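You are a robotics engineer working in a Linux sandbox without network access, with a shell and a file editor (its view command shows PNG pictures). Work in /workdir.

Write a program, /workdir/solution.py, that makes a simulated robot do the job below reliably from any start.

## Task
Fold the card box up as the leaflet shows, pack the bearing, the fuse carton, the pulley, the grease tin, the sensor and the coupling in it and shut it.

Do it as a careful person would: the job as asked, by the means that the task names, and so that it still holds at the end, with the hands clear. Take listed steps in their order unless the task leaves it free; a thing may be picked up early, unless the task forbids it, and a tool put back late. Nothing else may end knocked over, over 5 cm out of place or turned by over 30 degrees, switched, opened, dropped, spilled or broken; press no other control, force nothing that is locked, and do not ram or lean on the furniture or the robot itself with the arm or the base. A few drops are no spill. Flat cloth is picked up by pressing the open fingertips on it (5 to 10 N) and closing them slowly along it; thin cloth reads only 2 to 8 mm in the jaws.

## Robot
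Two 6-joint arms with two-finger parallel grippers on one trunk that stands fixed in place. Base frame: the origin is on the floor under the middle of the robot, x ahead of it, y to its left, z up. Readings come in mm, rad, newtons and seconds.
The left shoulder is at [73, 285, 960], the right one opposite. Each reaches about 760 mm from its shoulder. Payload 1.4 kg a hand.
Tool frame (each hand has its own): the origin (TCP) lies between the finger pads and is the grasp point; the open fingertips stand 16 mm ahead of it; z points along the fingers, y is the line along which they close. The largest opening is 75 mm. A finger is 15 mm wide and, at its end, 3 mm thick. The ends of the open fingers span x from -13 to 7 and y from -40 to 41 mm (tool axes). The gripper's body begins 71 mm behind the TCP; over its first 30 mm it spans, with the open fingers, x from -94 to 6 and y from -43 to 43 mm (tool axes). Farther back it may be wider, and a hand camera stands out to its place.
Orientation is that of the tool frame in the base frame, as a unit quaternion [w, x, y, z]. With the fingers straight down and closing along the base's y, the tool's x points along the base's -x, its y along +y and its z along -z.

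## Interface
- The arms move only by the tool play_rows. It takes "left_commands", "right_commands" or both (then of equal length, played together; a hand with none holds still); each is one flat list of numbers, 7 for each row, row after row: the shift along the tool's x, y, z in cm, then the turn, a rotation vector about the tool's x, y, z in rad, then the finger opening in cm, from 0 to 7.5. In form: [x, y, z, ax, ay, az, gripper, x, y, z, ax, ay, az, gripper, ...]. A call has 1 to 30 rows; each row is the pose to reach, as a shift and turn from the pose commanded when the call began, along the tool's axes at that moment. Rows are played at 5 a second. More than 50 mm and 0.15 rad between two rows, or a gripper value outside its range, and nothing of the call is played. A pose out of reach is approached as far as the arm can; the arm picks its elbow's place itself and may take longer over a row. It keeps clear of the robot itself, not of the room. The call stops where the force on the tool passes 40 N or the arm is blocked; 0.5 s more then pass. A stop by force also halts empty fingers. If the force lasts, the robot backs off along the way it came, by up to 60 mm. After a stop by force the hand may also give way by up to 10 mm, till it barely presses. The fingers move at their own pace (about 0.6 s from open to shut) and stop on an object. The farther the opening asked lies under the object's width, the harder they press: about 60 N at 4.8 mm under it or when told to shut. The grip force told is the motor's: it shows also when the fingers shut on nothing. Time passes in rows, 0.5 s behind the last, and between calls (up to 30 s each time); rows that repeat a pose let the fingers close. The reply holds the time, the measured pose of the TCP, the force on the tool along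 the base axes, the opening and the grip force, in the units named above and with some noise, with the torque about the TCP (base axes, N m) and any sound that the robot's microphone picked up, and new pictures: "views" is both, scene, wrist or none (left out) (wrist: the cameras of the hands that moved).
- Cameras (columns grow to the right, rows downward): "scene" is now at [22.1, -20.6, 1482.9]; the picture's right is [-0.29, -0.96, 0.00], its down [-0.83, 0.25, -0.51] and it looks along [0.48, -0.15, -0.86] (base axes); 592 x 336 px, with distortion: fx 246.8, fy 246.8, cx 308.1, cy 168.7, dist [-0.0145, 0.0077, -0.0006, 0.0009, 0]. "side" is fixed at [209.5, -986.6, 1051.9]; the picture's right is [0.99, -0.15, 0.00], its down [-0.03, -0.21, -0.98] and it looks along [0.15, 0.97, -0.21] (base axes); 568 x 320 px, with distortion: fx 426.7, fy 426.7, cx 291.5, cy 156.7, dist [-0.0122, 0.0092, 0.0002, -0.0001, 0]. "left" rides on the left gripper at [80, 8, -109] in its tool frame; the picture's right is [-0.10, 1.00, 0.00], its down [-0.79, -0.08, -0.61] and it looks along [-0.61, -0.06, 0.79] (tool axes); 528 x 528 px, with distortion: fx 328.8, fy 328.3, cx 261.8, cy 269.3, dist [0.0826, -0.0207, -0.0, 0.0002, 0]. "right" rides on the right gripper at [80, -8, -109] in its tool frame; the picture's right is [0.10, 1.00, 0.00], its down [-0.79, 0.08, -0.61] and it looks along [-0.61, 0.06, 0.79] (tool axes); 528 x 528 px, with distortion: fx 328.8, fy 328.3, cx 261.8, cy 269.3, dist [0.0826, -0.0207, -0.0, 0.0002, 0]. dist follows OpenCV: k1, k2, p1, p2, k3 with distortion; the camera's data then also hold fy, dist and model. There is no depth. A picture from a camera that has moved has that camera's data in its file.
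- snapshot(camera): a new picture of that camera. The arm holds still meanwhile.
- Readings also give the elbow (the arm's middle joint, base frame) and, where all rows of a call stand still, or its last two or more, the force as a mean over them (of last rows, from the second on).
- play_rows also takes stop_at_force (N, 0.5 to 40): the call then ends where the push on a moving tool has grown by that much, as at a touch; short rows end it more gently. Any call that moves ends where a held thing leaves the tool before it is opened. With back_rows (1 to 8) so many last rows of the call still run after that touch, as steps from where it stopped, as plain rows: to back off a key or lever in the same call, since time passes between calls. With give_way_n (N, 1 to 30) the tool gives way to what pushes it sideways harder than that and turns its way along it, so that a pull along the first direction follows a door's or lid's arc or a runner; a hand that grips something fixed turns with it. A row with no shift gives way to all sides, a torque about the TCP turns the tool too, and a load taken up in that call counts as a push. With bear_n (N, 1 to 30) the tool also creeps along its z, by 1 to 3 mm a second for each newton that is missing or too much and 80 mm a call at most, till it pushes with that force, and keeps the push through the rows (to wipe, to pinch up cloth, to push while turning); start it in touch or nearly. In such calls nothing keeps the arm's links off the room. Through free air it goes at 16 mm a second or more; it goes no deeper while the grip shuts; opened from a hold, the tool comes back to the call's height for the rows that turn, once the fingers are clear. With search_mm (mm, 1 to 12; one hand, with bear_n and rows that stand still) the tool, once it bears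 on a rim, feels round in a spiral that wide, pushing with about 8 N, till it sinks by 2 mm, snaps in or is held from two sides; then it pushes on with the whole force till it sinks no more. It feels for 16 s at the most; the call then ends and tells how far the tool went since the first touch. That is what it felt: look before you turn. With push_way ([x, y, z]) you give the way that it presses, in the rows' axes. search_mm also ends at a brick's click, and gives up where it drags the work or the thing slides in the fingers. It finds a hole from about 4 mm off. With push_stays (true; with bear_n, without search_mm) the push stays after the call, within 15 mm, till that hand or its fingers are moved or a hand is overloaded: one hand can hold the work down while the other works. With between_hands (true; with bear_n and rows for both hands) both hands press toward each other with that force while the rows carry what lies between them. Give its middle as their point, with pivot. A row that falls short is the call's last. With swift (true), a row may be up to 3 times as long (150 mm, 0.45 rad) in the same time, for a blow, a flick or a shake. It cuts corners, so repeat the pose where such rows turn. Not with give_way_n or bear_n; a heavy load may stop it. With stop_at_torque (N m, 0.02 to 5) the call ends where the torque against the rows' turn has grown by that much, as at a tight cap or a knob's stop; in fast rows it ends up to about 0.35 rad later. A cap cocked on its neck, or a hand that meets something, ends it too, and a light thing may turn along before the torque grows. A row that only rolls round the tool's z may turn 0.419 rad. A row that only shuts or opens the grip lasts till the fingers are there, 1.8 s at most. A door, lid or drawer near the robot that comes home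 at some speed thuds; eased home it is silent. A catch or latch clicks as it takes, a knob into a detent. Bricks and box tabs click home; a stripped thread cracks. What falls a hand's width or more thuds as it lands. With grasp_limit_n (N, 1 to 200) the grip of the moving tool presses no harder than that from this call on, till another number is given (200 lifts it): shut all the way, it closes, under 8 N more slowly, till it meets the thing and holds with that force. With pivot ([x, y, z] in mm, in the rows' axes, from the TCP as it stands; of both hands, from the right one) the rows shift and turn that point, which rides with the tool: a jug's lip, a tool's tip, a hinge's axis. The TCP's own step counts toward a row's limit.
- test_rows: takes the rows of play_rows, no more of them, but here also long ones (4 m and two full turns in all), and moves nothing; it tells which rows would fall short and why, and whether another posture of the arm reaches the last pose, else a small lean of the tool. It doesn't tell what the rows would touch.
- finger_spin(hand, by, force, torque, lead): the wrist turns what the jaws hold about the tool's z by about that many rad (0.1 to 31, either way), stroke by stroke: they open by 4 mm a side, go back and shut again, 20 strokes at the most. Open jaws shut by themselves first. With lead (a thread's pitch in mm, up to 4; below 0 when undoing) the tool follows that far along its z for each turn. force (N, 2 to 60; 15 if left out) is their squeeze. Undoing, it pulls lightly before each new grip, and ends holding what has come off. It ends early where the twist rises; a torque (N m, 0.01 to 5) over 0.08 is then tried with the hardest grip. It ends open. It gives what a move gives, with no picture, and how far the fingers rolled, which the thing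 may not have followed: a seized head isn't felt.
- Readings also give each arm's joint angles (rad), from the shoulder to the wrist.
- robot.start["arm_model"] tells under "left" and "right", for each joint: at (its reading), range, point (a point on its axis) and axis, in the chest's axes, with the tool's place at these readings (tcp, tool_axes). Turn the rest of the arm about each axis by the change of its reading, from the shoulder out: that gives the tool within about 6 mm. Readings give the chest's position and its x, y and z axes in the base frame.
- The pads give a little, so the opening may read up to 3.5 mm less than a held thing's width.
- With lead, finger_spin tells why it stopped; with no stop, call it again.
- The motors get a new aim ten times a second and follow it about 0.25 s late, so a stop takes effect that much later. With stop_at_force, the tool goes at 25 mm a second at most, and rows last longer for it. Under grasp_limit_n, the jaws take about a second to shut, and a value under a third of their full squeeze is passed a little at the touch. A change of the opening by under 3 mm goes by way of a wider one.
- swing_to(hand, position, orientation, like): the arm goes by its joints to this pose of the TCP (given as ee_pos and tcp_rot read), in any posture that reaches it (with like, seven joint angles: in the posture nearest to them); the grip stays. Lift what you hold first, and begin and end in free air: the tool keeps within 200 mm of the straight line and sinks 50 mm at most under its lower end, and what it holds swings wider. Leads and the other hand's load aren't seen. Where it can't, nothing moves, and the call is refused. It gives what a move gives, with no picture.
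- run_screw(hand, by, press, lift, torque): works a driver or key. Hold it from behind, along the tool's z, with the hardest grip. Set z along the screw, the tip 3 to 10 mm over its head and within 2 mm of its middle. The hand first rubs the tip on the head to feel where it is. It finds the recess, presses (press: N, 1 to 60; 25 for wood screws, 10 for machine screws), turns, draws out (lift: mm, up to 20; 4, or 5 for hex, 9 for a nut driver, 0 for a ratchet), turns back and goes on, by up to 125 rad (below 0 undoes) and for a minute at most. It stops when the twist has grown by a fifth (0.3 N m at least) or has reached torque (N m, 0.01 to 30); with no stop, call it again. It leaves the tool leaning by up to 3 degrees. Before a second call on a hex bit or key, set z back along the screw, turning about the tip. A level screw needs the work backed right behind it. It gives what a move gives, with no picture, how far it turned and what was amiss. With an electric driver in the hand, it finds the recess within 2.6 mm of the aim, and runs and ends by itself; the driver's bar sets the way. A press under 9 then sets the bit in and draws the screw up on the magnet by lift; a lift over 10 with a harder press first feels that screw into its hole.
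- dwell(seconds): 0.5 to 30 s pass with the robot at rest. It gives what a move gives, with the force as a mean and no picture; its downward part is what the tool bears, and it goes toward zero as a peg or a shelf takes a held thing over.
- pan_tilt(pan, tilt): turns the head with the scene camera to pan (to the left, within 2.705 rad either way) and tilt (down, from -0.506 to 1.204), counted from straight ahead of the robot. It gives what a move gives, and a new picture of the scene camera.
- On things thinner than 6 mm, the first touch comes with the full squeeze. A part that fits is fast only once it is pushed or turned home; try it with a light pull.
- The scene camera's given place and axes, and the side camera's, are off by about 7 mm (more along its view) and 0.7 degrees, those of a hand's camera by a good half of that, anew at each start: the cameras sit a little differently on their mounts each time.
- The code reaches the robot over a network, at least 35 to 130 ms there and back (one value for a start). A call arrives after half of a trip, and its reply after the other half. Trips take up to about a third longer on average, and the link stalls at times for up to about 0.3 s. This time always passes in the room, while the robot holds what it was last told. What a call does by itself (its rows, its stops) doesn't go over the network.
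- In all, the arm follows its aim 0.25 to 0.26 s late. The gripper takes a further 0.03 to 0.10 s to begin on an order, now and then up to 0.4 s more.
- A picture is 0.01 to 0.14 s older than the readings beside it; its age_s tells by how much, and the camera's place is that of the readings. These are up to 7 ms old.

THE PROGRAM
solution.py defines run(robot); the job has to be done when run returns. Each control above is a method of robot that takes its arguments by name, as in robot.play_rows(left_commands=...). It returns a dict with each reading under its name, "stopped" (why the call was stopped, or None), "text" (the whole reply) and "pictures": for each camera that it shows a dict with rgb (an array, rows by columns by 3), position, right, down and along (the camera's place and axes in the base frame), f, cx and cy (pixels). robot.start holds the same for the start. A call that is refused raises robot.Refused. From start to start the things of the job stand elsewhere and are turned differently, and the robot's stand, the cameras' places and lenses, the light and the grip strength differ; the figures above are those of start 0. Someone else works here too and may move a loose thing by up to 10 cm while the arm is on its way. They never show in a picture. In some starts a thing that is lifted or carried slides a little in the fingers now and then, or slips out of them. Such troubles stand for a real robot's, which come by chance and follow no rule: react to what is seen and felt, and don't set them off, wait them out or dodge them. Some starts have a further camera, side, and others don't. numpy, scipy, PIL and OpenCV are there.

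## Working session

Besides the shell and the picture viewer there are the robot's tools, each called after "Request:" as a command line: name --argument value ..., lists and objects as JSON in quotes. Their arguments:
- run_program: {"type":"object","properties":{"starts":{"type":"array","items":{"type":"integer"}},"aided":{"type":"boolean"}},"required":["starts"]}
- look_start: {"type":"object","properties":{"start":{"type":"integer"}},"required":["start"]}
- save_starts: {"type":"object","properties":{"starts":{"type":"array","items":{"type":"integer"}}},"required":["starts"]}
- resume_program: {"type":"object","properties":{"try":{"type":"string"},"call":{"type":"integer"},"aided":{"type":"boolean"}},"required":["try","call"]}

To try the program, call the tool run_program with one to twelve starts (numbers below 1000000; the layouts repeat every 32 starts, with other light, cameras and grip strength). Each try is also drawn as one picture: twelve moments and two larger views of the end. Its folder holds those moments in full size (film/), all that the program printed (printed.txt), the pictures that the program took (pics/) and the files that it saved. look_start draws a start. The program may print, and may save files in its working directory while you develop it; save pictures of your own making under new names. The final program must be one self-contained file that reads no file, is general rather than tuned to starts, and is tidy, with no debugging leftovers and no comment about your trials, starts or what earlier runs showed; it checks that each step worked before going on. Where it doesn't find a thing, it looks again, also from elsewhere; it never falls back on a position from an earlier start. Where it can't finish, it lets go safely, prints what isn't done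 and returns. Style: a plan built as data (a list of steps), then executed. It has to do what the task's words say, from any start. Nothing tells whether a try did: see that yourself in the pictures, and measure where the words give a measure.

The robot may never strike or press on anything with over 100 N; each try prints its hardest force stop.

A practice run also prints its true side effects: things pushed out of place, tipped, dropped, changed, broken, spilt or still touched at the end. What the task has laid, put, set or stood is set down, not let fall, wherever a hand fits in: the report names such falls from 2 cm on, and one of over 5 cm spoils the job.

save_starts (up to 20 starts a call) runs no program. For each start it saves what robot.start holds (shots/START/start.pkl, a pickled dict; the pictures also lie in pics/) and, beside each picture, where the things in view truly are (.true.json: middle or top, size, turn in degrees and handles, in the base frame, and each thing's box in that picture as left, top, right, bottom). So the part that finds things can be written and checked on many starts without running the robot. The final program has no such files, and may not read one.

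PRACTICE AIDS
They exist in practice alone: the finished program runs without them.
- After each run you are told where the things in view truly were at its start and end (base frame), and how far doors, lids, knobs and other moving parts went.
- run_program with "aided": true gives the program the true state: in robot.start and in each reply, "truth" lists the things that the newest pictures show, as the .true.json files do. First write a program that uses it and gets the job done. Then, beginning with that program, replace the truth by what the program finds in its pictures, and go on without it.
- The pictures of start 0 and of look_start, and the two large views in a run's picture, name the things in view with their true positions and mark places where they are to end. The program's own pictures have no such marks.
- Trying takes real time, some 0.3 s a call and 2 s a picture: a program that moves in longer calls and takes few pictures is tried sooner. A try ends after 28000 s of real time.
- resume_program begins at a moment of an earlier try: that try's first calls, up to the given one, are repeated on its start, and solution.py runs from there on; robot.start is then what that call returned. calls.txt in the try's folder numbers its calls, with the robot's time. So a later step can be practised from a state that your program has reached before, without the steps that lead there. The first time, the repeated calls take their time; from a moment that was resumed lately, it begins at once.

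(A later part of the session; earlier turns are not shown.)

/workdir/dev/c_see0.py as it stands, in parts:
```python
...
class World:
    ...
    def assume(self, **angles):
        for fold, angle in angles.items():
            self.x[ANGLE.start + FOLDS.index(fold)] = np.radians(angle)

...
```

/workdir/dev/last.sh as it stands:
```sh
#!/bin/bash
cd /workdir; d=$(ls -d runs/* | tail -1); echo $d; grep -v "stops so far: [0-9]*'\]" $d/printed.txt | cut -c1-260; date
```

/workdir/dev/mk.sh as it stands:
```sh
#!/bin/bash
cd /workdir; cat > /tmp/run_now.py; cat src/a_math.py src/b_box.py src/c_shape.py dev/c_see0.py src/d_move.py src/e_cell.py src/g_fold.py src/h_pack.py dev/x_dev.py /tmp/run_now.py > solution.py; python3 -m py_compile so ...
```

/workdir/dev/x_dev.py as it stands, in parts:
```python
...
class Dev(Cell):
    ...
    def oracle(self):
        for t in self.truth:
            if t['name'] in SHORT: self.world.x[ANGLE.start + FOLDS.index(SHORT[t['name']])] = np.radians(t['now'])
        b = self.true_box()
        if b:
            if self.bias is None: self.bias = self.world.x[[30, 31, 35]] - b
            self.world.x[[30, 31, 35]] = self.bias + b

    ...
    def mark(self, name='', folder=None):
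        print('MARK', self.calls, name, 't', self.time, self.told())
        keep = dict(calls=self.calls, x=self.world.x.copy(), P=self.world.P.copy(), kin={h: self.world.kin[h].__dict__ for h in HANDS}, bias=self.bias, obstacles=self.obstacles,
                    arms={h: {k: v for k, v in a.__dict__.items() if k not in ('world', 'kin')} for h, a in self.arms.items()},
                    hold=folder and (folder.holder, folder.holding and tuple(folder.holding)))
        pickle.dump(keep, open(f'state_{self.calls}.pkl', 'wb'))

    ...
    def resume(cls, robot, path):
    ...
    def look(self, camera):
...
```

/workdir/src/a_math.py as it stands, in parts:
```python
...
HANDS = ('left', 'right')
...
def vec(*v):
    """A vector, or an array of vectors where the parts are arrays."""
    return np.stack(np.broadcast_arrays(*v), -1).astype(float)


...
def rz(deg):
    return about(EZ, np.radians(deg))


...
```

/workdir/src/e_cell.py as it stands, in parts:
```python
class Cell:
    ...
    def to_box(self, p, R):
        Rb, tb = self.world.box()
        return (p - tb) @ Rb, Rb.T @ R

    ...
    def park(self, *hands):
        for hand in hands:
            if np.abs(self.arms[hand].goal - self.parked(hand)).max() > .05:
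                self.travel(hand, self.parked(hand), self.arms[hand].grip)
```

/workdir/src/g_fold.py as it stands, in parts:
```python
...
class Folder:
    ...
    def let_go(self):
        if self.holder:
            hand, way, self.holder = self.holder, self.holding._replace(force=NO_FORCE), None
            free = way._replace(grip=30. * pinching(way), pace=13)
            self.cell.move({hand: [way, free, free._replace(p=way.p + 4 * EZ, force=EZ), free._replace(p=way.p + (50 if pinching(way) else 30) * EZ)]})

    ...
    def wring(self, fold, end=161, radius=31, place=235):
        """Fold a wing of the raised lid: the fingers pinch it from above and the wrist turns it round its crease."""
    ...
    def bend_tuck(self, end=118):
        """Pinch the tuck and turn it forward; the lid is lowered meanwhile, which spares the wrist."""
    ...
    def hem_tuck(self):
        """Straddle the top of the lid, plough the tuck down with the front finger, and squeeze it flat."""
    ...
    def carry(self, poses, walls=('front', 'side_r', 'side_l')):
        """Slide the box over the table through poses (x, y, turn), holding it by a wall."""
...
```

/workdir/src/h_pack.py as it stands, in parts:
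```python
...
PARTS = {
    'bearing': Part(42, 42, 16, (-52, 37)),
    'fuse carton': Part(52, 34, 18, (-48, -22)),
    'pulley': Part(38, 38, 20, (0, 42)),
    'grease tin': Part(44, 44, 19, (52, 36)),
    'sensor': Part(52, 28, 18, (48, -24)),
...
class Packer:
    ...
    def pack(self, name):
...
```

```bash
cd /workdir; cat dev/c_see0.py; cat /tmp/s.py; ls runs/047_start30
```

```text
def _samples():
    rows = []
    def add(panel, a, b, kind, step=5.0):
        a, b = vec(*a), vec(*b); L = np.linalg.norm(b - a); n = max(1, int(L / step))
        for t in (np.arange(n) + .5) / n:
            rows.append((NAMES.index(panel), kind, *(a + (b - a) * t), *((b - a) / L)))
    for name, (parent, point, axis, outline) in PANELS.items():
        hinges = [(vec(*PANELS[n][1]), PANELS[n][2][:2], n) for n in FOLDS if n == name or PANELS[n][0] == name]
        for a, b in zip(outline, outline[1:] + outline[:1]):
            on = [n for c, ax, n in hinges if all(abs((p[0] - c[0]) * ax[1] - (p[1] - c[1]) * ax[0]) < .1 for p in (a, b))]
            if not on:
                if name == 'inner' and a[1] == b[1]:
                    for sg in (1, -1):
                        add(name, *[(sg * x, y) for x, y in TABS][::sg], 0)
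                    add(name, (-30, a[1]), (30, a[1]), 0)
                else:
                    add(name, a, b, 0)
            elif name in on and name not in ('top', 'inner', 'front'):
                add(name, a, b, 1, 7.0)
    for slot in (SLOT, mirrored(SLOT)):
        add('base', slot[0], slot[1], 0); add('base', slot[2], slot[3], 0)
    return np.array(rows)


SAMPLES = _samples()
TIP_SEEN = np.array([[6.5, -39.3, 16.0], [6.5, 39.3, 16.0]])


class Picture:
    def __init__(self, camera, data, joints=None, slack=None):
        self.camera, self.data, self.joints, self.slack = camera, data, joints, slack
        self.rgb = data['rgb'].astype(np.float32)
        self.R = Rotation.from_matrix(np.array([data['right'], data['down'], data['along']]).T).as_matrix()
        self.t = np.array(data['position'], float)
        self.K = np.array([[data['f'], 0, data['cx']], [0, data.get('fy', data['f']), data['cy']], [0, 0, 1]])
        self.dist = np.array(data.get('dist', np.zeros(5)), float)
        self.warm = gaussian_filter(self.rgb[..., 0] - self.rgb[..., 2], 0.7)
        self.grey = gaussian_filter(self.rgb.mean(2), 0.7)

    def pixels(self, Y):
        z = np.maximum(Y[..., 2], 1e-3)
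        x, y = Y[..., 0] / z, Y[..., 1] / z
        r2 = np.minimum(x * x + y * y, 3.0)
        k1, k2, p1, p2, k3 = self.dist
        d = 1 + r2 * (k1 + r2 * (k2 + r2 * k3))
        return np.stack([self.K[0, 0] * (x * d + 2 * p1 * x * y + p2 * (r2 + 2 * x * x)) + self.K[0, 2],
                         self.K[1, 1] * (y * d + p1 * (r2 + 2 * y * y) + 2 * p2 * x * y) + self.K[1, 2]], -1)

    def rays(self, uv):
        xy = cv2.undistortPoints(np.array(uv, float).reshape(1, -1, 2), self.K, self.dist).reshape(-1, 2)
        return np.c_[xy, np.ones(len(xy))]


def sample(image, uv, order=1, outside=0.0):
    return map_coordinates(image, [uv[..., 1], uv[..., 0]], order=order, cval=outside)


OFFSET = {'left': slice(0, 6), 'right': slice(12, 18)}
MOUNT = {'left': slice(6, 12), 'right': slice(18, 24), 'scene': slice(24, 30)}
BOX = slice(30, 36)
ANGLE = slice(36, 50)
SHAKE = slice(50, 56)
PLAY = vec(.005, .001, .001, .002, .002, .001)


class World:
    def __init__(self, kin):
        self.kin = kin
        self.x = np.zeros(56); self.x[32] = TABLE
        arm = [.025] * 3 + [.04] * 3 + [4.] * 3 + [.007] * 3
        self.P = np.diag(np.array(arm * 2 + [7.] * 3 + [.012] * 3 + [20, 20, 1, 1e-3, 1e-3, .1] + [1e-3] * 14 + [1] * 6) ** 2)

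    def box(self, x=None):
        b = (self.x if x is None else x)[BOX]
        return turn(vec(b[3], b[4], 0)) @ turn(EZ * b[5]), b[:3]

    def angles(self, x=None):
        return dict(zip(FOLDS, np.degrees((self.x if x is None else x)[ANGLE])))

    @property
    def pose(self):
        return vec(*self.x[[30, 31]], np.degrees(self.x[35]))

    def assume(self, **angles):
        for fold, angle in angles.items():
            self.x[ANGLE.start + FOLDS.index(fold)] = np.radians(angle)

    def camera(self, pic, x=None):
        x = self.x if x is None else x
        m, s = x[MOUNT[pic.camera]], x[SHAKE]
        R, t = pic.R @ turn(m[3:]), pic.t + pic.R @ m[:3]
        if pic.camera in HANDS:
            k = self.kin[pic.camera]
            (p0, R0), (p1, R1) = k.forward(pic.joints), k.forward(pic.joints + x[OFFSET[pic.camera]] - PLAY * pic.slack)
            R, t = R1 @ R0.T @ R, p1 + R1 @ R0.T @ (t - p0)
        return turn(s[3:]) @ R, t + s[:3]

    def twists(self, pic, x):
        R, t = self.camera(pic, x)
        out = np.zeros((6, len(x)))
        for part in (MOUNT[pic.camera], OFFSET.get(pic.camera), SHAKE):
            for i in range(part.start, part.stop) if part else ():
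                y = x.copy(); y[i] += 1e-5
                R2, t2 = self.camera(pic, y); D = R2 @ R.T
                out[:, i] = np.r_[t2 - t, D[2, 1], D[0, 2], D[1, 0]] / 1e-5
        return R, t, out

    def solve(self, x, J, r, sigma, soft):
        info = np.linalg.inv(self.P); d = np.zeros(len(x))
        for k in range(7):
            e = (r - J @ d) / sigma
            w = 1 / sigma ** 2 / (1 + (e / max(1.2, soft / (1 + k))) ** 2)
            H = info + J.T @ (J * w[:, None])
            d = np.linalg.solve(H, J.T @ (w * r) + info @ (self.x - x))
        return x + d, np.linalg.inv(H), r - J @ d

    def fit_tips(self, pic, uv, half):
        p, B = self.kin[pic.camera].forward(pic.joints)
        pts = (TIP_SEEN + [[0, 37.5 - half, 0], [0, half - 37.5, 0]]) @ B.T + p
        def model(x):
            m = x[MOUNT[pic.camera]]
            return pic.pixels((pts - pic.t - pic.R @ m[:3]) @ (pic.R @ turn(m[3:]))).ravel()
        x = self.x.copy()
        for _ in range(3):
            J = np.array([(model(x + e * 1e-5) - model(x)) / 1e-5 for e in np.eye(len(x))]).T
            x, P, e = self.solve(x, J, uv.ravel() - model(x), np.full(4, .8), 100)
        self.x, self.P = x, P

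    def fit_flat(self, pic, ranges=(8, 4, 3), mask=None):
        self.x[SHAKE] = 0; self.P[SHAKE, :] = 0; self.P[:, SHAKE] = 0
        self.P[SHAKE, SHAKE] = np.diag(np.array([.7] * 3 + [.003] * 3 if pic.camera in HANDS else [.1] * 3 + [1e-4] * 3) ** 2)
        x = self.x.copy(); S = SAMPLES
        keep = ~((S[:, 1] == 0) & (np.abs(S[:, 2]) > 90) & (np.abs(S[:, 2]) < 97) & (np.abs(S[:, 3]) < 128)); S = S[keep]
        if pic.camera == 'scene': S = S[(S[:, 1] == 0) & (S[:, 0] > 0)]
        dark = cv2.dilate(((pic.grey < .55 * np.percentile(pic.grey, 75)) & (pic.warm < .25 * pic.grey)).astype(np.uint8), np.ones((3, 3)))
        dark = cv2.dilate(cv2.morphologyEx(dark, cv2.MORPH_OPEN, np.ones((7, 7))), np.ones((3, 3))).astype(float)
        for rg in ranges:
            Rc, tc, T = self.twists(pic, x); Rb, tb = self.box(x)
            X = np.c_[S[:, 2:4], np.full(len(S), CARD)] @ Rb.T + tb
            along = np.c_[S[:, 4:6], np.zeros(len(S))] @ Rb.T; out = np.cross(along, Rb[:, 2])
            see = lambda X: pic.pixels((X - tc) @ Rc)
            uv = see(X); d = see(X + along) - uv; d /= np.linalg.norm(d, axis=1)[:, None] + 1e-9; n = np.c_[d[:, 1], -d[:, 0]]
            n *= np.sign(((see(X + out) - uv) * n).sum(1))[:, None]
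            s = np.arange(-rg - 6, rg + 6.01, .5); line = uv[:, None] + n[:, None] * s[None, :, None]
            bad = sample(dark, line, 0, 1) > 0
            w = sample(pic.warm, line); g = (np.roll(w, 2, 1) - np.roll(w, -2, 1)) / 10
            v = gaussian_filter1d(sample(pic.grey, line), 2, 1); g2 = ((np.roll(v, 10, 1) + np.roll(v, -10, 1)) / 2 - v) / 2
            g = np.where(S[:, 1:2] == 0, g, g2 * (rg <= 8))
            g[bad | np.roll(bad, 4, 1) | np.roll(bad, -4, 1)] = 0; g[:, :12] = 0; g[:, -12:] = 0
            k = np.clip(g.argmax(1), 1, len(s) - 2); i = np.arange(len(k))
            ok = (g[i, k] > 1) & (k > 12) & (k < len(s) - 13) & ~bad[:, len(s) // 2] & ((X - tc) @ Rc[:, 2] > 30)
            off = s[k] + .5 * np.clip(.5 * (g[i, k - 1] - g[i, k + 1]) / (g[i, k - 1] - 2 * g[i, k] + g[i, k + 1] - 1e-6), -1, 1)
            G = np.stack([((see(X + e * .1) - uv) * n).sum(1) * 10 for e in np.eye(3)], 1)
            J = -np.c_[G, np.cross(X - tc, G)] @ T
            J[:, BOX] = np.c_[G, np.cross(X - tb, G)]
            x, P, e = self.solve(x, J[ok], off[ok], np.where(S[ok, 1] == 0, 1., 1.6) * max(1, rg / 6), rg)
        self.x, self.P = x, P
        return ok.sum(), np.median(np.abs(e))

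    def ortho(self, pic, xs, ys, z=TABLE + CARD):
        R, t = self.camera(pic); gx, gy = np.meshgrid(xs, ys, indexing='ij')
        return pic.pixels((np.stack([gx, gy, gx * 0 + z], -1) - t) @ R)

    def find_blank(self, pic):
        xs, ys = np.arange(-100, 1000, 5.), np.arange(-600, 900, 5.)
        uv = self.ortho(pic, xs, ys)
        hue = np.log((pic.rgb[..., 0] + 8) / (pic.rgb[..., 2] + 8)); hue -= np.median(hue)
        seen = sample(np.clip((hue - .12) / .2, 0, 1) * (pic.grey > .3 * np.median(pic.grey)), uv).astype(np.float32)
        best = (-1e9,)
        for yaw in np.arange(-180, 180, 3.):
            T = np.zeros((150, 150), np.uint8)
            for *_, outline in PANELS.values():
                cv2.fillPoly(T, [np.round(((np.array(outline) @ rz(yaw)[:2, :2].T)[:, ::-1] / 5 + 75) * 16).astype(np.int32)], 1, shift=4)
            T = 2. * T - cv2.dilate(T, np.ones((11, 11)))
            _, score, _, at = cv2.minMaxLoc(cv2.matchTemplate(seen, T.astype(np.float32), cv2.TM_CCORR))
            best = max(best, (score / (T > 0).sum(), xs[at[1] + 75], ys[at[0] + 75], np.radians(yaw)))
        self.x[[30, 31, 35]] = best[1:]
        return best[0]


def find_tips(world, pics):
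    pic = pics[0]; v = np.max([p.rgb.max(2) / np.percentile(p.rgb.max(2), 80) for p in pics], 0)
    p, B = world.kin[pic.camera].forward(pic.joints); out = []
    for u0, v0 in np.round(pic.pixels((TIP_SEEN @ B.T + p - pic.t) @ pic.R)).astype(int):
        w = gaussian_filter(v[v0 - 45:v0 + 70, u0 - 60:u0 + 60], .6)
        level = (np.percentile(w[-10:], 15) + np.median(w[:30])) / 2
        n, lab = cv2.connectedComponents((w < level).astype(np.uint8))
        ys, xs = np.nonzero(lab == np.bincount(lab[-1][lab[-1] > 0]).argmax())
        top = ys.min(); u = xs[ys <= top + 2].mean()
        column = w[max(top - 4, 0):top + 5, int(round(u))]
        y = max(top - 4, 0) - .5 + np.clip((column - column[-1]) / (column[0] - column[-1] + 1e-6), 0, 1).sum()
        out.append((u0 - 60 + u, v0 - 45 + y))
    return np.array(out)
exec(open('/workdir/dev/stations.py').read())
for up in dict(BODY, back=38, wing_r=93, wing_l=93), dict(BODY, back=46, lid=22, wing_r=93, wing_l=93):
    table('bend', up, lambda f: f.bend_tuck(), (420, 470, 520), (150,), (-120, -90, -60, -30, 0, 30, 45, 60, 75, 90, 120, 150, 180))
    table('hem', dict(up, tuck=69), lambda f: f.hem_tuck(), (420, 470, 520), (150,), (-120, -90, -60, -30, 0, 30, 45, 60, 75, 90, 120, 150, 180))
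calls.txt
film
film.png
p221_scene.pkl
p221_scene.png
p228_scene.pkl
p228_scene.png
pics
printed.txt
solution.py
state_221.pkl
state_228.pkl
state_236.pkl
```

```bash
cd /workdir; cat > /tmp/r.py <<'EOF'
def glide(c, goal, n=4):
    a = vec(*c.world.x[[30, 31]], np.degrees(c.world.x[35]))
    return [a + t * (vec(*goal) - a) for t in np.linspace(0, 1, n + 1)[1:]]

def run(robot):
    c, f = Dev.resume(robot, '/workdir/runs/047_start30/state_236.pkl'); c.mute = ('ear_fr', 'ear_fl', 'side_l', 'side_r', 'front', 'top', 'inner')
    f.let_go(); c.park(*HANDS); c.look('scene'); c.oracle(); c.mark('wing_r', f)
    if not c.truth: c.world.assume(wing_r=93)
    f.carry(glide(c, (490, 160, 135), 6)); c.park(*HANDS); c.look('scene'); c.oracle(); c.mark('dragged', f)
    f.wring('wing_l'); f.let_go(); c.park(*HANDS); c.look('scene'); c.oracle(); c.mark('wings', f)
    f.carry(glide(c, (455, 150, 28), 8)); c.park(*HANDS); c.look('scene'); c.oracle(); c.mark('dragged', f)
    f.bend_tuck(); c.oracle(); c.mark('bent', f)
    f.let_go(); c.park(*HANDS); c.look('scene'); c.oracle(); c.mark('bent', f)
    f.hem_tuck(); f.let_go(); c.park(*HANDS); c.look('scene'); c.oracle(); c.mark('hemmed', f)
EOF
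dev/mk.sh < /tmp/r.py && timeout 500 python3 -u dev/fake.py 30 2>&1 | cut -c1-250 | grep -v '^ [0-9]'
```

```text
MARK 240 wing_r t 8.6 {}
> slide the box: left cost 0.45 p [93 18 33] z [  6 -25 -97] x [-21  94 -26] 0.1s
MARK 246 dragged t 22.8 {}
> fold the wing_l: right cost 0.20 p [-106  189  116] z [ 20 -59 -78] x [ 55  73 -41] hold [0 0 4] [-19  -9 -98] [ 87  44 -21] -16 1.7s
MARK 258 wings t 51.5 {}
> slide the box: left cost 0.45 p [ 91 -17  33] z [ -5 -25 -97] x [ 22  94 -26] 0.1s
MARK 264 dragged t 66.9 {}
> bend the tuck: left cost 0.25 p [  0 238 131] z [ 26 -39 -89] x [-97 -10 -24] hold [-36   0   5] [ 52  20 -83] [-80  45 -40] -14 0.7s
MARK 271 bent t 85.6 {}
MARK 275 bent t 94.0 {}
> flatten the tuck: left cost 0.00 p [  0 236 125] z [  0 -80 -59] x [-100    0    0] hold [-18   0   5] [ 38  14 -91] [-85 -32 -41] -14 0.6s
MARK 292 hemmed t 123.9 {}
cpu 4.952632904052734
```

Request:
resume_program --try "047_start30" --call 236 --aided true

```text
start 30: the program ran to its end; ended at 1004 s after 56 calls; force stops 0; side effects: none; picture: runs/048_start30/film.png
truly, at the start (base frame, mm): card box middle [422.0, 59.0, 741.0], turned -92.0 degrees; bearing middle [550.0, -186.0, 752.0], turned 177.0 degrees; card box inside top [424.0, 59.0, 743.0], turned -92.0 degrees; fuse carton middle [461.0, -174.0, 753.0], turned 168.0 degrees; pulley middle [539.0, -265.0, 754.0], turned 172.0 degrees; grease tin middle [450.0, -253.0, 753.0], turned -176.0 degrees; sensor middle [524.0, -344.0, 753.0], turned 175.0 degrees; coupling middle [439.0, -332.0, 755.0], turned 172.0 degrees; card box inner wall middle [265.0, 65.0, 741.0], turned to 0.0 degrees (shut 90.0, open 0.0); card box wall top middle [293.0, 64.0, 741.0], turned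 to -0.0 degrees (shut 90.0, open 0.0); card box front wall middle [321.0, 63.0, 741.0], turned to -0.0 degrees (shut 90.0, open 0.0); card box right front ear middle [316.0, -53.0, 741.0], turned to -0.0 degrees (shut 90.0, open 0.0); card box right side middle [418.0, -57.0, 741.0], turned to 0.0 degrees (shut 90.0, open 0.0); card box left front ear middle [323.0, 179.0, 741.0], turned to -0.0 degrees (shut 90.0, open 0.0); spares tray middle [495.0, -259.0, 746.0], turned 172.0 degrees; card box left side middle [426.0, 176.0, 741.0], turned to 0.0 degrees (shut 90.0, open 0.0)
truly, at the end (base frame, mm): card box middle [459.0, 163.0, 741.0], turned 30.0 degrees; bearing middle [550.0, -186.0, 752.0], turned 177.0 degrees; card box inside top [458.0, 164.0, 743.0], turned 30.0 degrees; fuse carton middle [461.0, -174.0, 753.0], turned 168.0 degrees; pulley middle [539.0, -265.0, 754.0], turned 172.0 degrees; grease tin middle [450.0, -253.0, 753.0], turned -176.0 degrees; sensor middle [524.0, -344.0, 753.0], turned 175.0 degrees; coupling middle [439.0, -332.0, 755.0], turned 172.0 degrees; card box lid flap middle [350.0, 351.0, 866.0], turned to 103.6 degrees (shut 90.0, open 0.0); card box left lid wing middle [302.0, 264.0, 829.0], turned to 94.7 degrees (shut 90.0, open 0.0); card box lid middle [371.0, 314.0, 812.0], turned to -0.7 degrees (shut 90.0, open 0.0); card box right lid wing middle [450.0, 350.0, 829.0], turned to 91.7 degrees (shut 90.0, open 0.0); card box back wall middle [411.0, 246.0, 756.0], turned to 36.0 degrees (shut 90.0, open 0.0); card box left back ear middle [365.0, 196.0, 766.0], turned to 84.5 degrees (shut 90.0, open 0.0); card box right back ear middle [477.0, 260.0, 766.0], turned to 84.5 degrees (shut 90.0, open 0.0); spares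 tray middle [495.0, -259.0, 746.0], turned 172.0 degrees
truly, parts that move: card box inner wall turns from 90 (shut) to 0 (open) degrees: 0 at the start, 0 to 97 on the way, 97 at the end; card box wall top turns from 90 (shut) to 0 (open) degrees: -0 at the start, -0 to 83.5 on the way, 82.1 at the end; card box front wall turns from 90 (shut) to 0 (open) degrees: -0 at the start, -0 to 90.5 on the way, 89.5 at the end; card box right front ear turns from 90 (shut) to 0 (open) degrees: -0 at the start, -0 to -0 on the way, -0 at the end; card box right side turns from 90 (shut) to 0 (open) degrees: 0 at the start, 0 to 90.3 on the way, 89.1 at the end; card box left front ear turns from 90 (shut) to 0 (open) degrees: -0 at the start, -0 to -0 on the way, -0 at the end; card box left side turns from 90 (shut) to 0 (open) degrees: 0 at the start, 0 to 90.6 on the way, 89.1 at the end; card box left back ear turns from 90 (shut) to 0 (open) degrees: 82.9 at the start, 82.8 to 85.9 on the way, 84.5 at the end
 -6, wing_r: 92} box [500, 176, 741] 137 0
> slide the box: left cost 0.45 p [ 91 -16  33] z [ -7 -25 -97] x [ 22  94 -26] 0.0s
 260 pinched left at [92.7  0.3 30.2] err [ 0.9  0.3 -1.3] felt [0.2 0.3 1.5] w 2.2 {back: 37, ear_bl: 85, ear_br: 85, wing_r: 92} box [498, 179, 742] 137 0
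 261 slid left at [-10.8 -49.8  32. ] err [ 0.4 -0.1 -0.5] felt [0.1 0.2 0.6] w 2.2 {back: 37, ear_bl: 85, ear_br: 85, wing_r: 92} box [459, 162, 743] 30 1
MARK 264 dragged t 928.2 {back: 36, ear_bl: 85, ear_br: 85, tuck: -6, wing_l: 95, wing_r: 92} box [459, 162, 741] 30 0
> bend the tuck: left cost 0.25 p [  0 240 128] z [ 26 -40 -88] x [-97 -11 -24] hold [-36   0   5] [ 52  20 -83] [-80  45 -40] -14 0.4s
 268 pinched left at [ -0.8 241.3 128.9] err [-0.8  1.5  0.5] felt [ 0.6 -1.2 -2.6] w 2.2 {back: 34, ear_bl: 85, lid: 2, tuck: 28} box [459, 162, 741] 30 0
 270 bent left at [  0.6 229.  103.3] err [ 0.6 -3.7 -0.9] felt [-0.   0.9 -0.1] w 2.2 {ear_bl: 83, tuck: 117, wing_l: 95} box [459, 162, 741] 30 0
MARK 271 bent t 954.1 {back: 38, ear_bl: 85, tuck: 67} box [459, 162, 741] 30 0
MARK 275 bent t 962.5 {back: 38, ear_bl: 85, ear_br: 85, tuck: 67, wing_l: 95, wing_r: 92} box [459, 163, 741] 30 0
> flatten the tuck: left cost 0.00 p [  0 233 129] z [  0 -79 -61] x [-100    0    0] hold [-18   0   5] [ 38  15 -91] [-85 -33 -41] -14 0.6s
 280 plough left at [ -2.  231.4 127. ] err [-2.  -1.5 -1.6] felt [ 0.3 -1.2 -0.9] w 42.0 {back: 38, ear_bl: 85, tuck: 70} box [459, 162, 741] 30 0
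 281 plough left at [ -1.5 219.6 119.9] err [-1.5 -5.3 -2.7] felt [-0.5 -1.9 -1.9] w 42.0 {back: 38, ear_bl: 85, tuck: 97} box [459, 162, 741] 30 0
 282 plough left at [ -1.2 212.7 117.1] err [-1.2 -6.1 -2. ] felt [-0.7 -2.5 -2.7] w 40.3 {back: 38, ear_bl: 85, tuck: 111} box [459, 162, 741] 30 0
 283 plough left at [ -1.7 206.  117.9] err [-1.7 -6.1 -1.7] felt [-0.4 -2.5 -2.6] w 27.1 {back: 38, ear_bl: 85, tuck: 122} box [459, 162, 741] 30 0
 284 plough left at [ -1.  199.8 111.6] err [-1.  -3.4  0.1] felt [-0.2 -3.6 -3.6] w 25.2 {back: 38, ear_bl: 85, tuck: 136} box [459, 162, 741] 30 0
 285 plough left at [ -0.7 194.  106.5] err [-0.7 -1.9  1.9] felt [ 0.1 -2.4 -2.7] w 20.9 {back: 39, ear_bl: 85, tuck: 150} box [459, 162, 741] 30 0
 287 squeezed left at [ -1.4 197.2 100.9] err [-1.4 -2.9  1.8] felt [ 0.2  1.2 -0. ] w 6.2 {back: 38, ear_bl: 85, tuck: 172} box [459, 162, 741] 30 0
MARK 292 hemmed t 1004.2 {back: 36, ear_bl: 84, ear_br: 84, tuck: 104, wing_l: 95, wing_r: 92} box [459, 163, 741] 30 0
```

View /workdir/runs/048_start30/film.png

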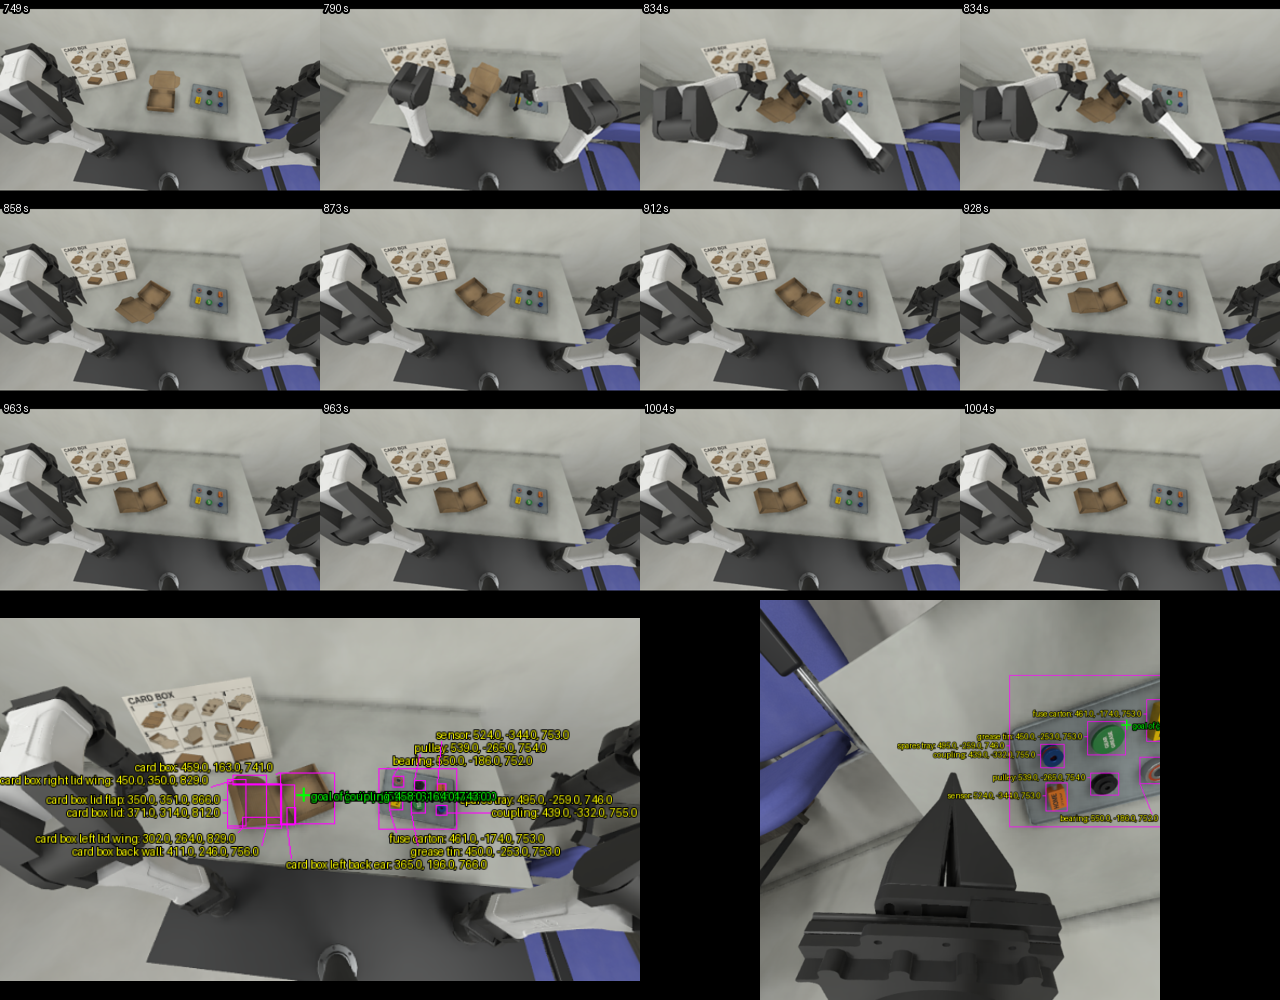

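```bash
cd /workdir; dev/last.sh | head -30 | cut -c1-220; ls runs/048_start30
```

```text
runs/048_start30
MARK 240 wing_r t 858.2 {back: 36, ear_bl: 85, ear_br: 85, wing_r: 92} box [474, 151, 741] 60 0
> slide the box: left cost 0.45 p [94 19 33] z [  6 -25 -97] x [-21  94 -26] 0.0s
 242 pinched left at [89.2  0.8 31.1] err [-2.1  0.8 -0.4] felt [-0.   0.3  1.1] w 2.2 {back: 36, ear_bl: 85, ear_br: 85, wing_r: 92} box [473, 150, 742] 60 0
 243 slid left at [51.  77.6 31.5] err [ 1.9 -2.  -1. ] felt [-0.3  0.3  0.8] w 2.2 {back: 36, ear_bl: 85, ear_br: 85, wing_r: 92} box [500, 176, 742] 137 1
MARK 246 dragged t 873.3 {ear_br: 85, wing_r: 92} box [500, 176, 741] 137 0
> fold the wing_l: right cost 0.20 p [-106  190  115] z [ 20 -60 -78] x [ 55  72 -41] hold [0 0 3] [   0    0 -100] [89 46  0] -16 1.2s
 250 pinched right at [-118.   200.4  102. ] err [-0.8  1.8 -1.2] felt [ 0.6 -1.3 -0.8] w 2.2 {back: 38, ear_br: 85, wing_l: 19} box [500, 176, 741] 137 0
 251 wringing right at [-93.4 189.1 118.8] err [-5.3  2.5 -0.9] felt [ 0.7 -1.2 -1.2] w 1.9 {back: 37, ear_br: 85, wing_l: 90} box [500, 176, 741] 137 0
 253 wrung right at [-66.3 204.3 102.8] err [-7.6  5.4  0. ] felt [1.9 1.3 1.9] w 1.9 {back: 34, tuck: -17, wing_l: 159} box [500, 176, 741] 137 0
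MARK 258 wings t 911.7 {ear_br: 85, tuck: -6, wing_r: 92} box [500, 176, 741] 137 0
> slide the box: left cost 0.45 p [ 91 -16  33] z [ -7 -25 -97] x [ 22  94 -26] 0.0s
 260 pinched left at [92.7  0.3 30.2] err [ 0.9  0.3 -1.3] felt [0.2 0.3 1.5] w 2.2 {back: 37, ear_bl: 85, ear_br: 85, wing_r: 92} box [498, 179, 742] 137 0
 261 slid left at [-10.8 -49.8  32. ] err [ 0.4 -0.1 -0.5] felt [0.1 0.2 0.6] w 2.2 {back: 37, ear_bl: 85, ear_br: 85, wing_r: 92} box [459, 162, 743] 30 1
MARK 264 dragged t 928.2 {back: 36, ear_bl: 85, ear_br: 85, tuck: -6, wing_l: 95, wing_r: 92} box [459, 162, 741] 30 0
> bend the tuck: left cost 0.25 p [  0 240 128] z [ 26 -40 -88] x [-97 -11 -24] hold [-36   0   5] [ 52  20 -83] [-80  45 -40] -14 0.4s
 268 pinched left at [ -0.8 241.3 128.9] err [-0.8  1.5  0.5] felt [ 0.6 -1.2 -2.6] w 2.2 {back: 34, ear_bl: 85, lid: 2, tuck: 28} box [459, 162, 741] 30 0
 270 bent left at [  0.6 229.  103.3] err [ 0.6 -3.7 -0.9] felt [-0.   0.9 -0.1] w 2.2 {ear_bl: 83, tuck: 117, wing_l: 95} box [459, 162, 741] 30 0
MARK 271 bent t 954.1 {back: 38, ear_bl: 85, tuck: 67} box [459, 162, 741] 30 0
MARK 275 bent t 962.5 {back: 38, ear_bl: 85, ear_br: 85, tuck: 67, wing_l: 95, wing_r: 92} box [459, 163, 741] 30 0
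> flatten the tuck: left cost 0.00 p [  0 233 129] z [  0 -79 -61] x [-100    0    0] hold [-18   0   5] [ 38  15 -91] [-85 -33 -41] -14 0.6s
 280 plough left at [ -2.  231.4 127. ] err [-2.  -1.5 -1.6] felt [ 0.3 -1.2 -0.9] w 42.0 {back: 38, ear_bl: 85, tuck: 70} box [459, 162, 741] 30 0
 281 plough left at [ -1.5 219.6 119.9] err [-1.5 -5.3 -2.7] felt [-0.5 -1.9 -1.9] w 42.0 {back: 38, ear_bl: 85, tuck: 97} box [459, 162, 741] 30 0
 282 plough left at [ -1.2 212.7 117.1] err [-1.2 -6.1 -2. ] felt [-0.7 -2.5 -2.7] w 40.3 {back: 38, ear_bl: 85, tuck: 111} box [459, 162, 741] 30 0
 283 plough left at [ -1.7 206.  117.9] err [-1.7 -6.1 -1.7] felt [-0.4 -2.5 -2.6] w 27.1 {back: 38, ear_bl: 85, tuck: 122} box [459, 162, 741] 30 0
 284 plough left at [ -1.  199.8 111.6] err [-1.  -3.4  0.1] felt [-0.2 -3.6 -3.6] w 25.2 {back: 38, ear_bl: 85, tuck: 136} box [459, 162, 741] 30 0
 285 plough left at [ -0.7 194.  106.5] err [-0.7 -1.9  1.9] felt [ 0.1 -2.4 -2.7] w 20.9 {back: 39, ear_bl: 85, tuck: 150} box [459, 162, 741] 30 0
 287 squeezed left at [ -1.4 197.2 100.9] err [-1.4 -2.9  1.8] felt [ 0.2  1.2 -0. ] w 6.2 {back: 38, ear_bl: 85, tuck: 172} box [459, 162, 741] 30 0
MARK 292 hemmed t 1004.2 {back: 36, ear_bl: 84, ear_br: 84, tuck: 104, wing_l: 95, wing_r: 92} box [459, 163, 741] 30 0
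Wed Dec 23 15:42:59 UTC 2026
calls.txt
film
film.png
p240_scene.pkl
p240_scene.png
p246_scene.pkl
p246_scene.png
p258_scene.pkl
p258_scene.png
p264_scene.pkl
p264_scene.png
p275_scene.pkl
p275_scene.png
p292_scene.pkl
p292_scene.png
pics
printed.txt
solution.py
state_240.pkl
state_246.pkl
state_258.pkl
state_264.pkl
state_271.pkl
state_275.pkl
state_292.pkl
```

```bash
cd /workdir; cat > /tmp/r.py <<'EOF'
def glide(c, goal, n=4):
    a = vec(*c.world.x[[30, 31]], np.degrees(c.world.x[35]))
    return [a + t * (vec(*goal) - a) for t in np.linspace(0, 1, n + 1)[1:]]

def run(robot):
    c, f = Dev.resume(robot, '/workdir/runs/048_start30/state_292.pkl'); c.mute = ('ear_fr', 'ear_fl', 'side_l', 'side_r', 'front', 'top', 'inner')
    print(c.bias)
    f.carry(glide(c, (390, 90, -10), 4)); c.park(*HANDS); c.look('scene'); c.oracle(); c.mark('dragged', f)
    k = Packer(c)
    T = {'bearing': (550, -186, 177), 'fuse carton': (461, -174, 168), 'pulley': (539, -265, 172), 'grease tin': (450, -253, -176), 'sensor': (524, -344, 175), 'coupling': (439, -332, 172)}
    for t in c.truth:
        if t['name'] in T: print(t)
    for n, (x, y, a) in T.items(): k.lying[n] = vec(x + c.bias[0], y + c.bias[1], 744), a
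    for n in PARTS:
        k.pack(n)
        print([(t['name'], c.to_box(vec(*t['centre']) + [*c.bias[:2], 0], rz(0))[0]) for t in c.truth if t['name'] == n])
    c.look('right'); c.park(*HANDS); c.look('scene'); c.oracle(); c.mark('packed', f)
EOF
dev/mk.sh < /tmp/r.py && timeout 500 python3 -u dev/fake.py 30 2>&1 | cut -c1-250 | grep -v '^ [0-9]'
```

```text
[ -7.  -10.2  -0. ]
> slide the box: left cost 0.25 p [-33 -79  32] z [ 26  -3 -97] x [-95  16 -26] 0.1s
MARK 298 dragged t 13.8 {}
bearing (np.float64(0.6033108348501919), 'right') [ 0.  0. -1.] [-52.  37.   8.] [-0.7  0.7  0. ]
 took 0.0 [-0.1  0.3 -0. ]
 put 0.0 [-0.6  0.2 -1. ]
[]
fuse carton (np.float64(0.28529761675398213), 'right') [ 0.  0. -1.] [-48. -22.   8.] [-1.  0. -0.]
 took 0.0 [ 0.2 -0.4 -0. ]
 put 0.0 [-0.5  0.3 -1. ]
[]
pulley (np.float64(4.79554453522218), 'right') [ 0.1 -0.2 -1. ] [-0.  36.   8.9] [ 1.  -0.   0.2]
 took 0.0 [ 0.1 -0.6 -0. ]
 put 0.0 [-0.6  0.3 -1. ]
[]
grease tin (np.float64(2.801028366694899), 'right') [ 0.  -0.2 -1. ] [52.  30.   8.9] [ 1.  -0.   0.2]
 took 0.0 [ 0.1 -0.5 -0. ]
 put 0.0 [-0.6  0.4 -1. ]
[]
sensor (np.float64(0.8467418361714831), 'right') [ 0.  0. -1.] [ 48. -24.   8.] [ 1.  -0.3  0. ]
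 took 0.0 [ 0.  -0.5 -0. ]
 put 0.0 [-0.5  0.4 -1. ]
[]
coupling (np.float64(1.2601485170001165), 'right') [ 0.2  0.  -1. ] [ -0.  -20.    8.9] [-1.   0.  -0.2]
 took 0.0 [ 0.  -0.4 -0. ]
 put 0.0 [-0.5  0.3 -1. ]
[]
MARK 343 packed t 129.0 {}
cpu 3.0874857902526855
```

Request:
resume_program --try "048_start30" --call 292 --aided true

```text
start 30: the program ran to its end; ended at 1142 s after 51 calls; force stops 0; side effects: none; picture: runs/049_start30/film.png
truly, at the start (base frame, mm): card box middle [422.0, 59.0, 741.0], turned -92.0 degrees; bearing middle [550.0, -186.0, 752.0], turned 177.0 degrees; card box inside top [424.0, 59.0, 743.0], turned -92.0 degrees; fuse carton middle [461.0, -174.0, 753.0], turned 168.0 degrees; pulley middle [539.0, -265.0, 754.0], turned 172.0 degrees; grease tin middle [450.0, -253.0, 753.0], turned -176.0 degrees; sensor middle [524.0, -344.0, 753.0], turned 175.0 degrees; coupling middle [439.0, -332.0, 755.0], turned 172.0 degrees; card box inner wall middle [265.0, 65.0, 741.0], turned to 0.0 degrees (shut 90.0, open 0.0); card box wall top middle [293.0, 64.0, 741.0], turned to -0.0 degrees (shut 90.0, open 0.0); card box front wall middle [321.0, 63.0, 741.0], turned to -0.0 degrees (shut 90.0, open 0.0); card box right front ear middle [316.0, -53.0, 741.0], turned to -0.0 degrees (shut 90.0, open 0.0); card box right side middle [418.0, -57.0, 741.0], turned to 0.0 degrees (shut 90.0, open 0.0); card box left front ear middle [323.0, 179.0, 741.0], turned to -0.0 degrees (shut 90.0, open 0.0); spares tray middle [495.0, -259.0, 746.0], turned 172.0 degrees; card box left side middle [426.0, 176.0, 741.0], turned to 0.0 degrees (shut 90.0, open 0.0)
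truly, at the end (base frame, mm): card box middle [401.0, 102.0, 741.0], turned -8.0 degrees; bearing middle [551.0, -186.0, 752.0], turned 177.0 degrees; card box inside top [402.0, 103.0, 743.0], turned -8.0 degrees; fuse carton middle [340.0, 88.0, 752.0], turned 172.0 degrees; pulley middle [410.0, 148.0, 753.0], turned -114.0 degrees; grease tin middle [451.0, -254.0, 753.0], turned -176.0 degrees; sensor middle [525.0, -340.0, 753.0], turned 175.0 degrees; coupling middle [386.0, 82.0, 754.0], turned 173.0 degrees; card box left lid wing middle [340.0, 278.0, 829.0], turned to 94.7 degrees (shut 90.0, open 0.0); card box lid flap middle [432.0, 317.0, 867.0], turned to 103.5 degrees (shut 90.0, open 0.0); card box lid middle [426.0, 274.0, 812.0], turned to -0.8 degrees (shut 90.0, open 0.0); card box left back ear middle [348.0, 186.0, 766.0], turned to 84.5 degrees (shut 90.0, open 0.0); card box right lid wing middle [510.0, 254.0, 829.0], turned to 91.7 degrees (shut 90.0, open 0.0); spares tray middle [495.0, -259.0, 746.0], turned 172.0 degrees; card box back wall middle [415.0, 197.0, 756.0], turned to 36.4 degrees (shut 90.0, open 0.0); card box left side middle [310.0, 115.0, 766.0], turned to 89.1 degrees (shut 90.0, open 0.0)
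truly, parts that move: card box inner wall turns from 90 (shut) to 0 (open) degrees: 0 at the start, 0 to 98.8 on the way, 97.9 at the end; card box wall top turns from 90 (shut) to 0 (open) degrees: -0 at the start, -0 to 82.1 on the way, 81.2 at the end; card box front wall turns from 90 (shut) to 0 (open) degrees: -0 at the start, -0 to 89.5 on the way, 89.5 at the end; card box right front ear turns from 90 (shut) to 0 (open) degrees: -0 at the start, -0 to 89.6 on the way, 89.6 at the end; card box right side turns from 90 (shut) to 0 (open) degrees: 0 at the start, 0 to 89.5 on the way, 89.1 at the end; card box left front ear turns from 90 (shut) to 0 (open) degrees: -0 at the start, -0 to -0 on the way, -0 at the end; card box left side turns from 90 (shut) to 0 (open) degrees: 0 at the start, 0 to 89.5 on the way, 89.1 at the end; card box left back ear turns from 90 (shut) to 0 (open) degrees: 85 at the start, 83.3 to 85 on the way, 84.5 at the end
3.3 -1.  -1.2] felt [-0.2  0.5  1.9] w 8.9 {back: 36, ear_bl: 84, ear_br: 84} box [457, 166, 742] 30 0
 295 slid left at [-129.4  -85.3   32.1] err [ 0.3 -1.5 -0.2] felt [-0.2  0.5  1.2] w 8.9 {back: 36, ear_bl: 84, ear_br: 85} box [401, 100, 742] -8 0
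MARK 298 dragged t 1019.1 {back: 36, ear_bl: 84, tuck: 104, wing_l: 95, wing_r: 92} box [401, 100, 741] -8 0
{'name': 'bearing', 'centre': [550.0, -186.0, 752.0], 'size': [42.0, 42.0, 16.0], 'yaw': 177.0, 'tilt': 0, 'foot_top_z': [744.0, 760.0]}
{'name': 'fuse carton', 'centre': [461.0, -174.0, 753.0], 'size': [52.0, 34.0, 18.0], 'yaw': 168.0, 'tilt': 0, 'foot_top_z': [744.0, 762.0]}
{'name': 'pulley', 'centre': [539.0, -265.0, 754.0], 'size': [38.0, 38.0, 20.0], 'yaw': 172.0, 'tilt': 0, 'foot_top_z': [744.0, 764.0]}
{'name': 'grease tin', 'centre': [450.0, -253.0, 753.0], 'size': [44.0, 44.0, 19.0], 'yaw': -176.0, 'tilt': 0, 'foot_top_z': [744.0, 763.0]}
{'name': 'sensor', 'centre': [524.0, -344.0, 753.0], 'size': [52.0, 28.0, 18.0], 'yaw': 175.0, 'tilt': 0, 'foot_top_z': [744.0, 762.0]}
{'name': 'coupling', 'centre': [439.0, -332.0, 755.0], 'size': [30.0, 30.0, 22.0], 'yaw': 172.0, 'tilt': 0, 'foot_top_z': [744.0, 766.0]}
bearing (np.float64(0.5757028935196373), 'right') [ 0.  0. -1.] [-52.  37.   8.] [-0.7  0.7  0. ]
 took 0.0 [-0.9 -1.3  6.7]
 put 0.0 [-1.7 -0.1  2. ]
[('bearing', array([ 196.7, -256.1,   12.9]))]
fuse carton (np.float64(0.299285324523237), 'right') [ 0.  0. -1.] [-48. -22.   8.] [-1.  0. -0.]
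 took 33.4 [ 1.2 -2.5 -1.1]
 put 33.4 [-3.5  1.8  3.5]
[('fuse carton', array([-58.9, -23.4,  12.9]))]
pulley (np.float64(4.813831907678443), 'right') [ 0.1 -0.2 -1. ] [-0.  36.   8.9] [ 1.  -0.   0.2]
 took 20.4 [-0.6 -3.1  5.4]
 put 20.4 [-2.1  0.5 11.8]
[('pulley', array([ 1.5, 43.9, 14. ]))]
grease tin (np.float64(3.0004025706446265), 'right') [ 0.  -0.2 -1. ] [47.  30.   8.9] [ 1.  -0.   0.2]
 took 0.0 [-0.1 -8.1 11.1]
 put 0.0 [-2.6 -0.7 -2. ]
[('grease tin', array([ 109.8, -340.2,   13.7]))]
sensor (np.float64(0.9095235062086688), 'right') [ 0.  0. -1.] [ 48. -24.   8.] [ 1.  -0.3  0. ]
 took 0.0 [ 1.2 -6.2  7.4]
 put 0.0 [-0.6  0.2  0.9]
[('sensor', array([ 197.5, -412.3,   13.7]))]
coupling (np.float64(1.2786107370291866), 'right') [ 0.2  0.  -1. ] [ -0.  -20.    8.9] [-1.   0.  -0.2]
 took 26.9 [-0.8 -3.9 -0.6]
 put 26.9 [-0.9  0.6  3.3]
[('coupling', array([-11.7, -20.3,  15. ]))]
MARK 343 packed t 1141.8 {back: 36, ear_bl: 84, tuck: 104, wing_l: 95, wing_r: 92} box [401, 102, 741] -8 0
```

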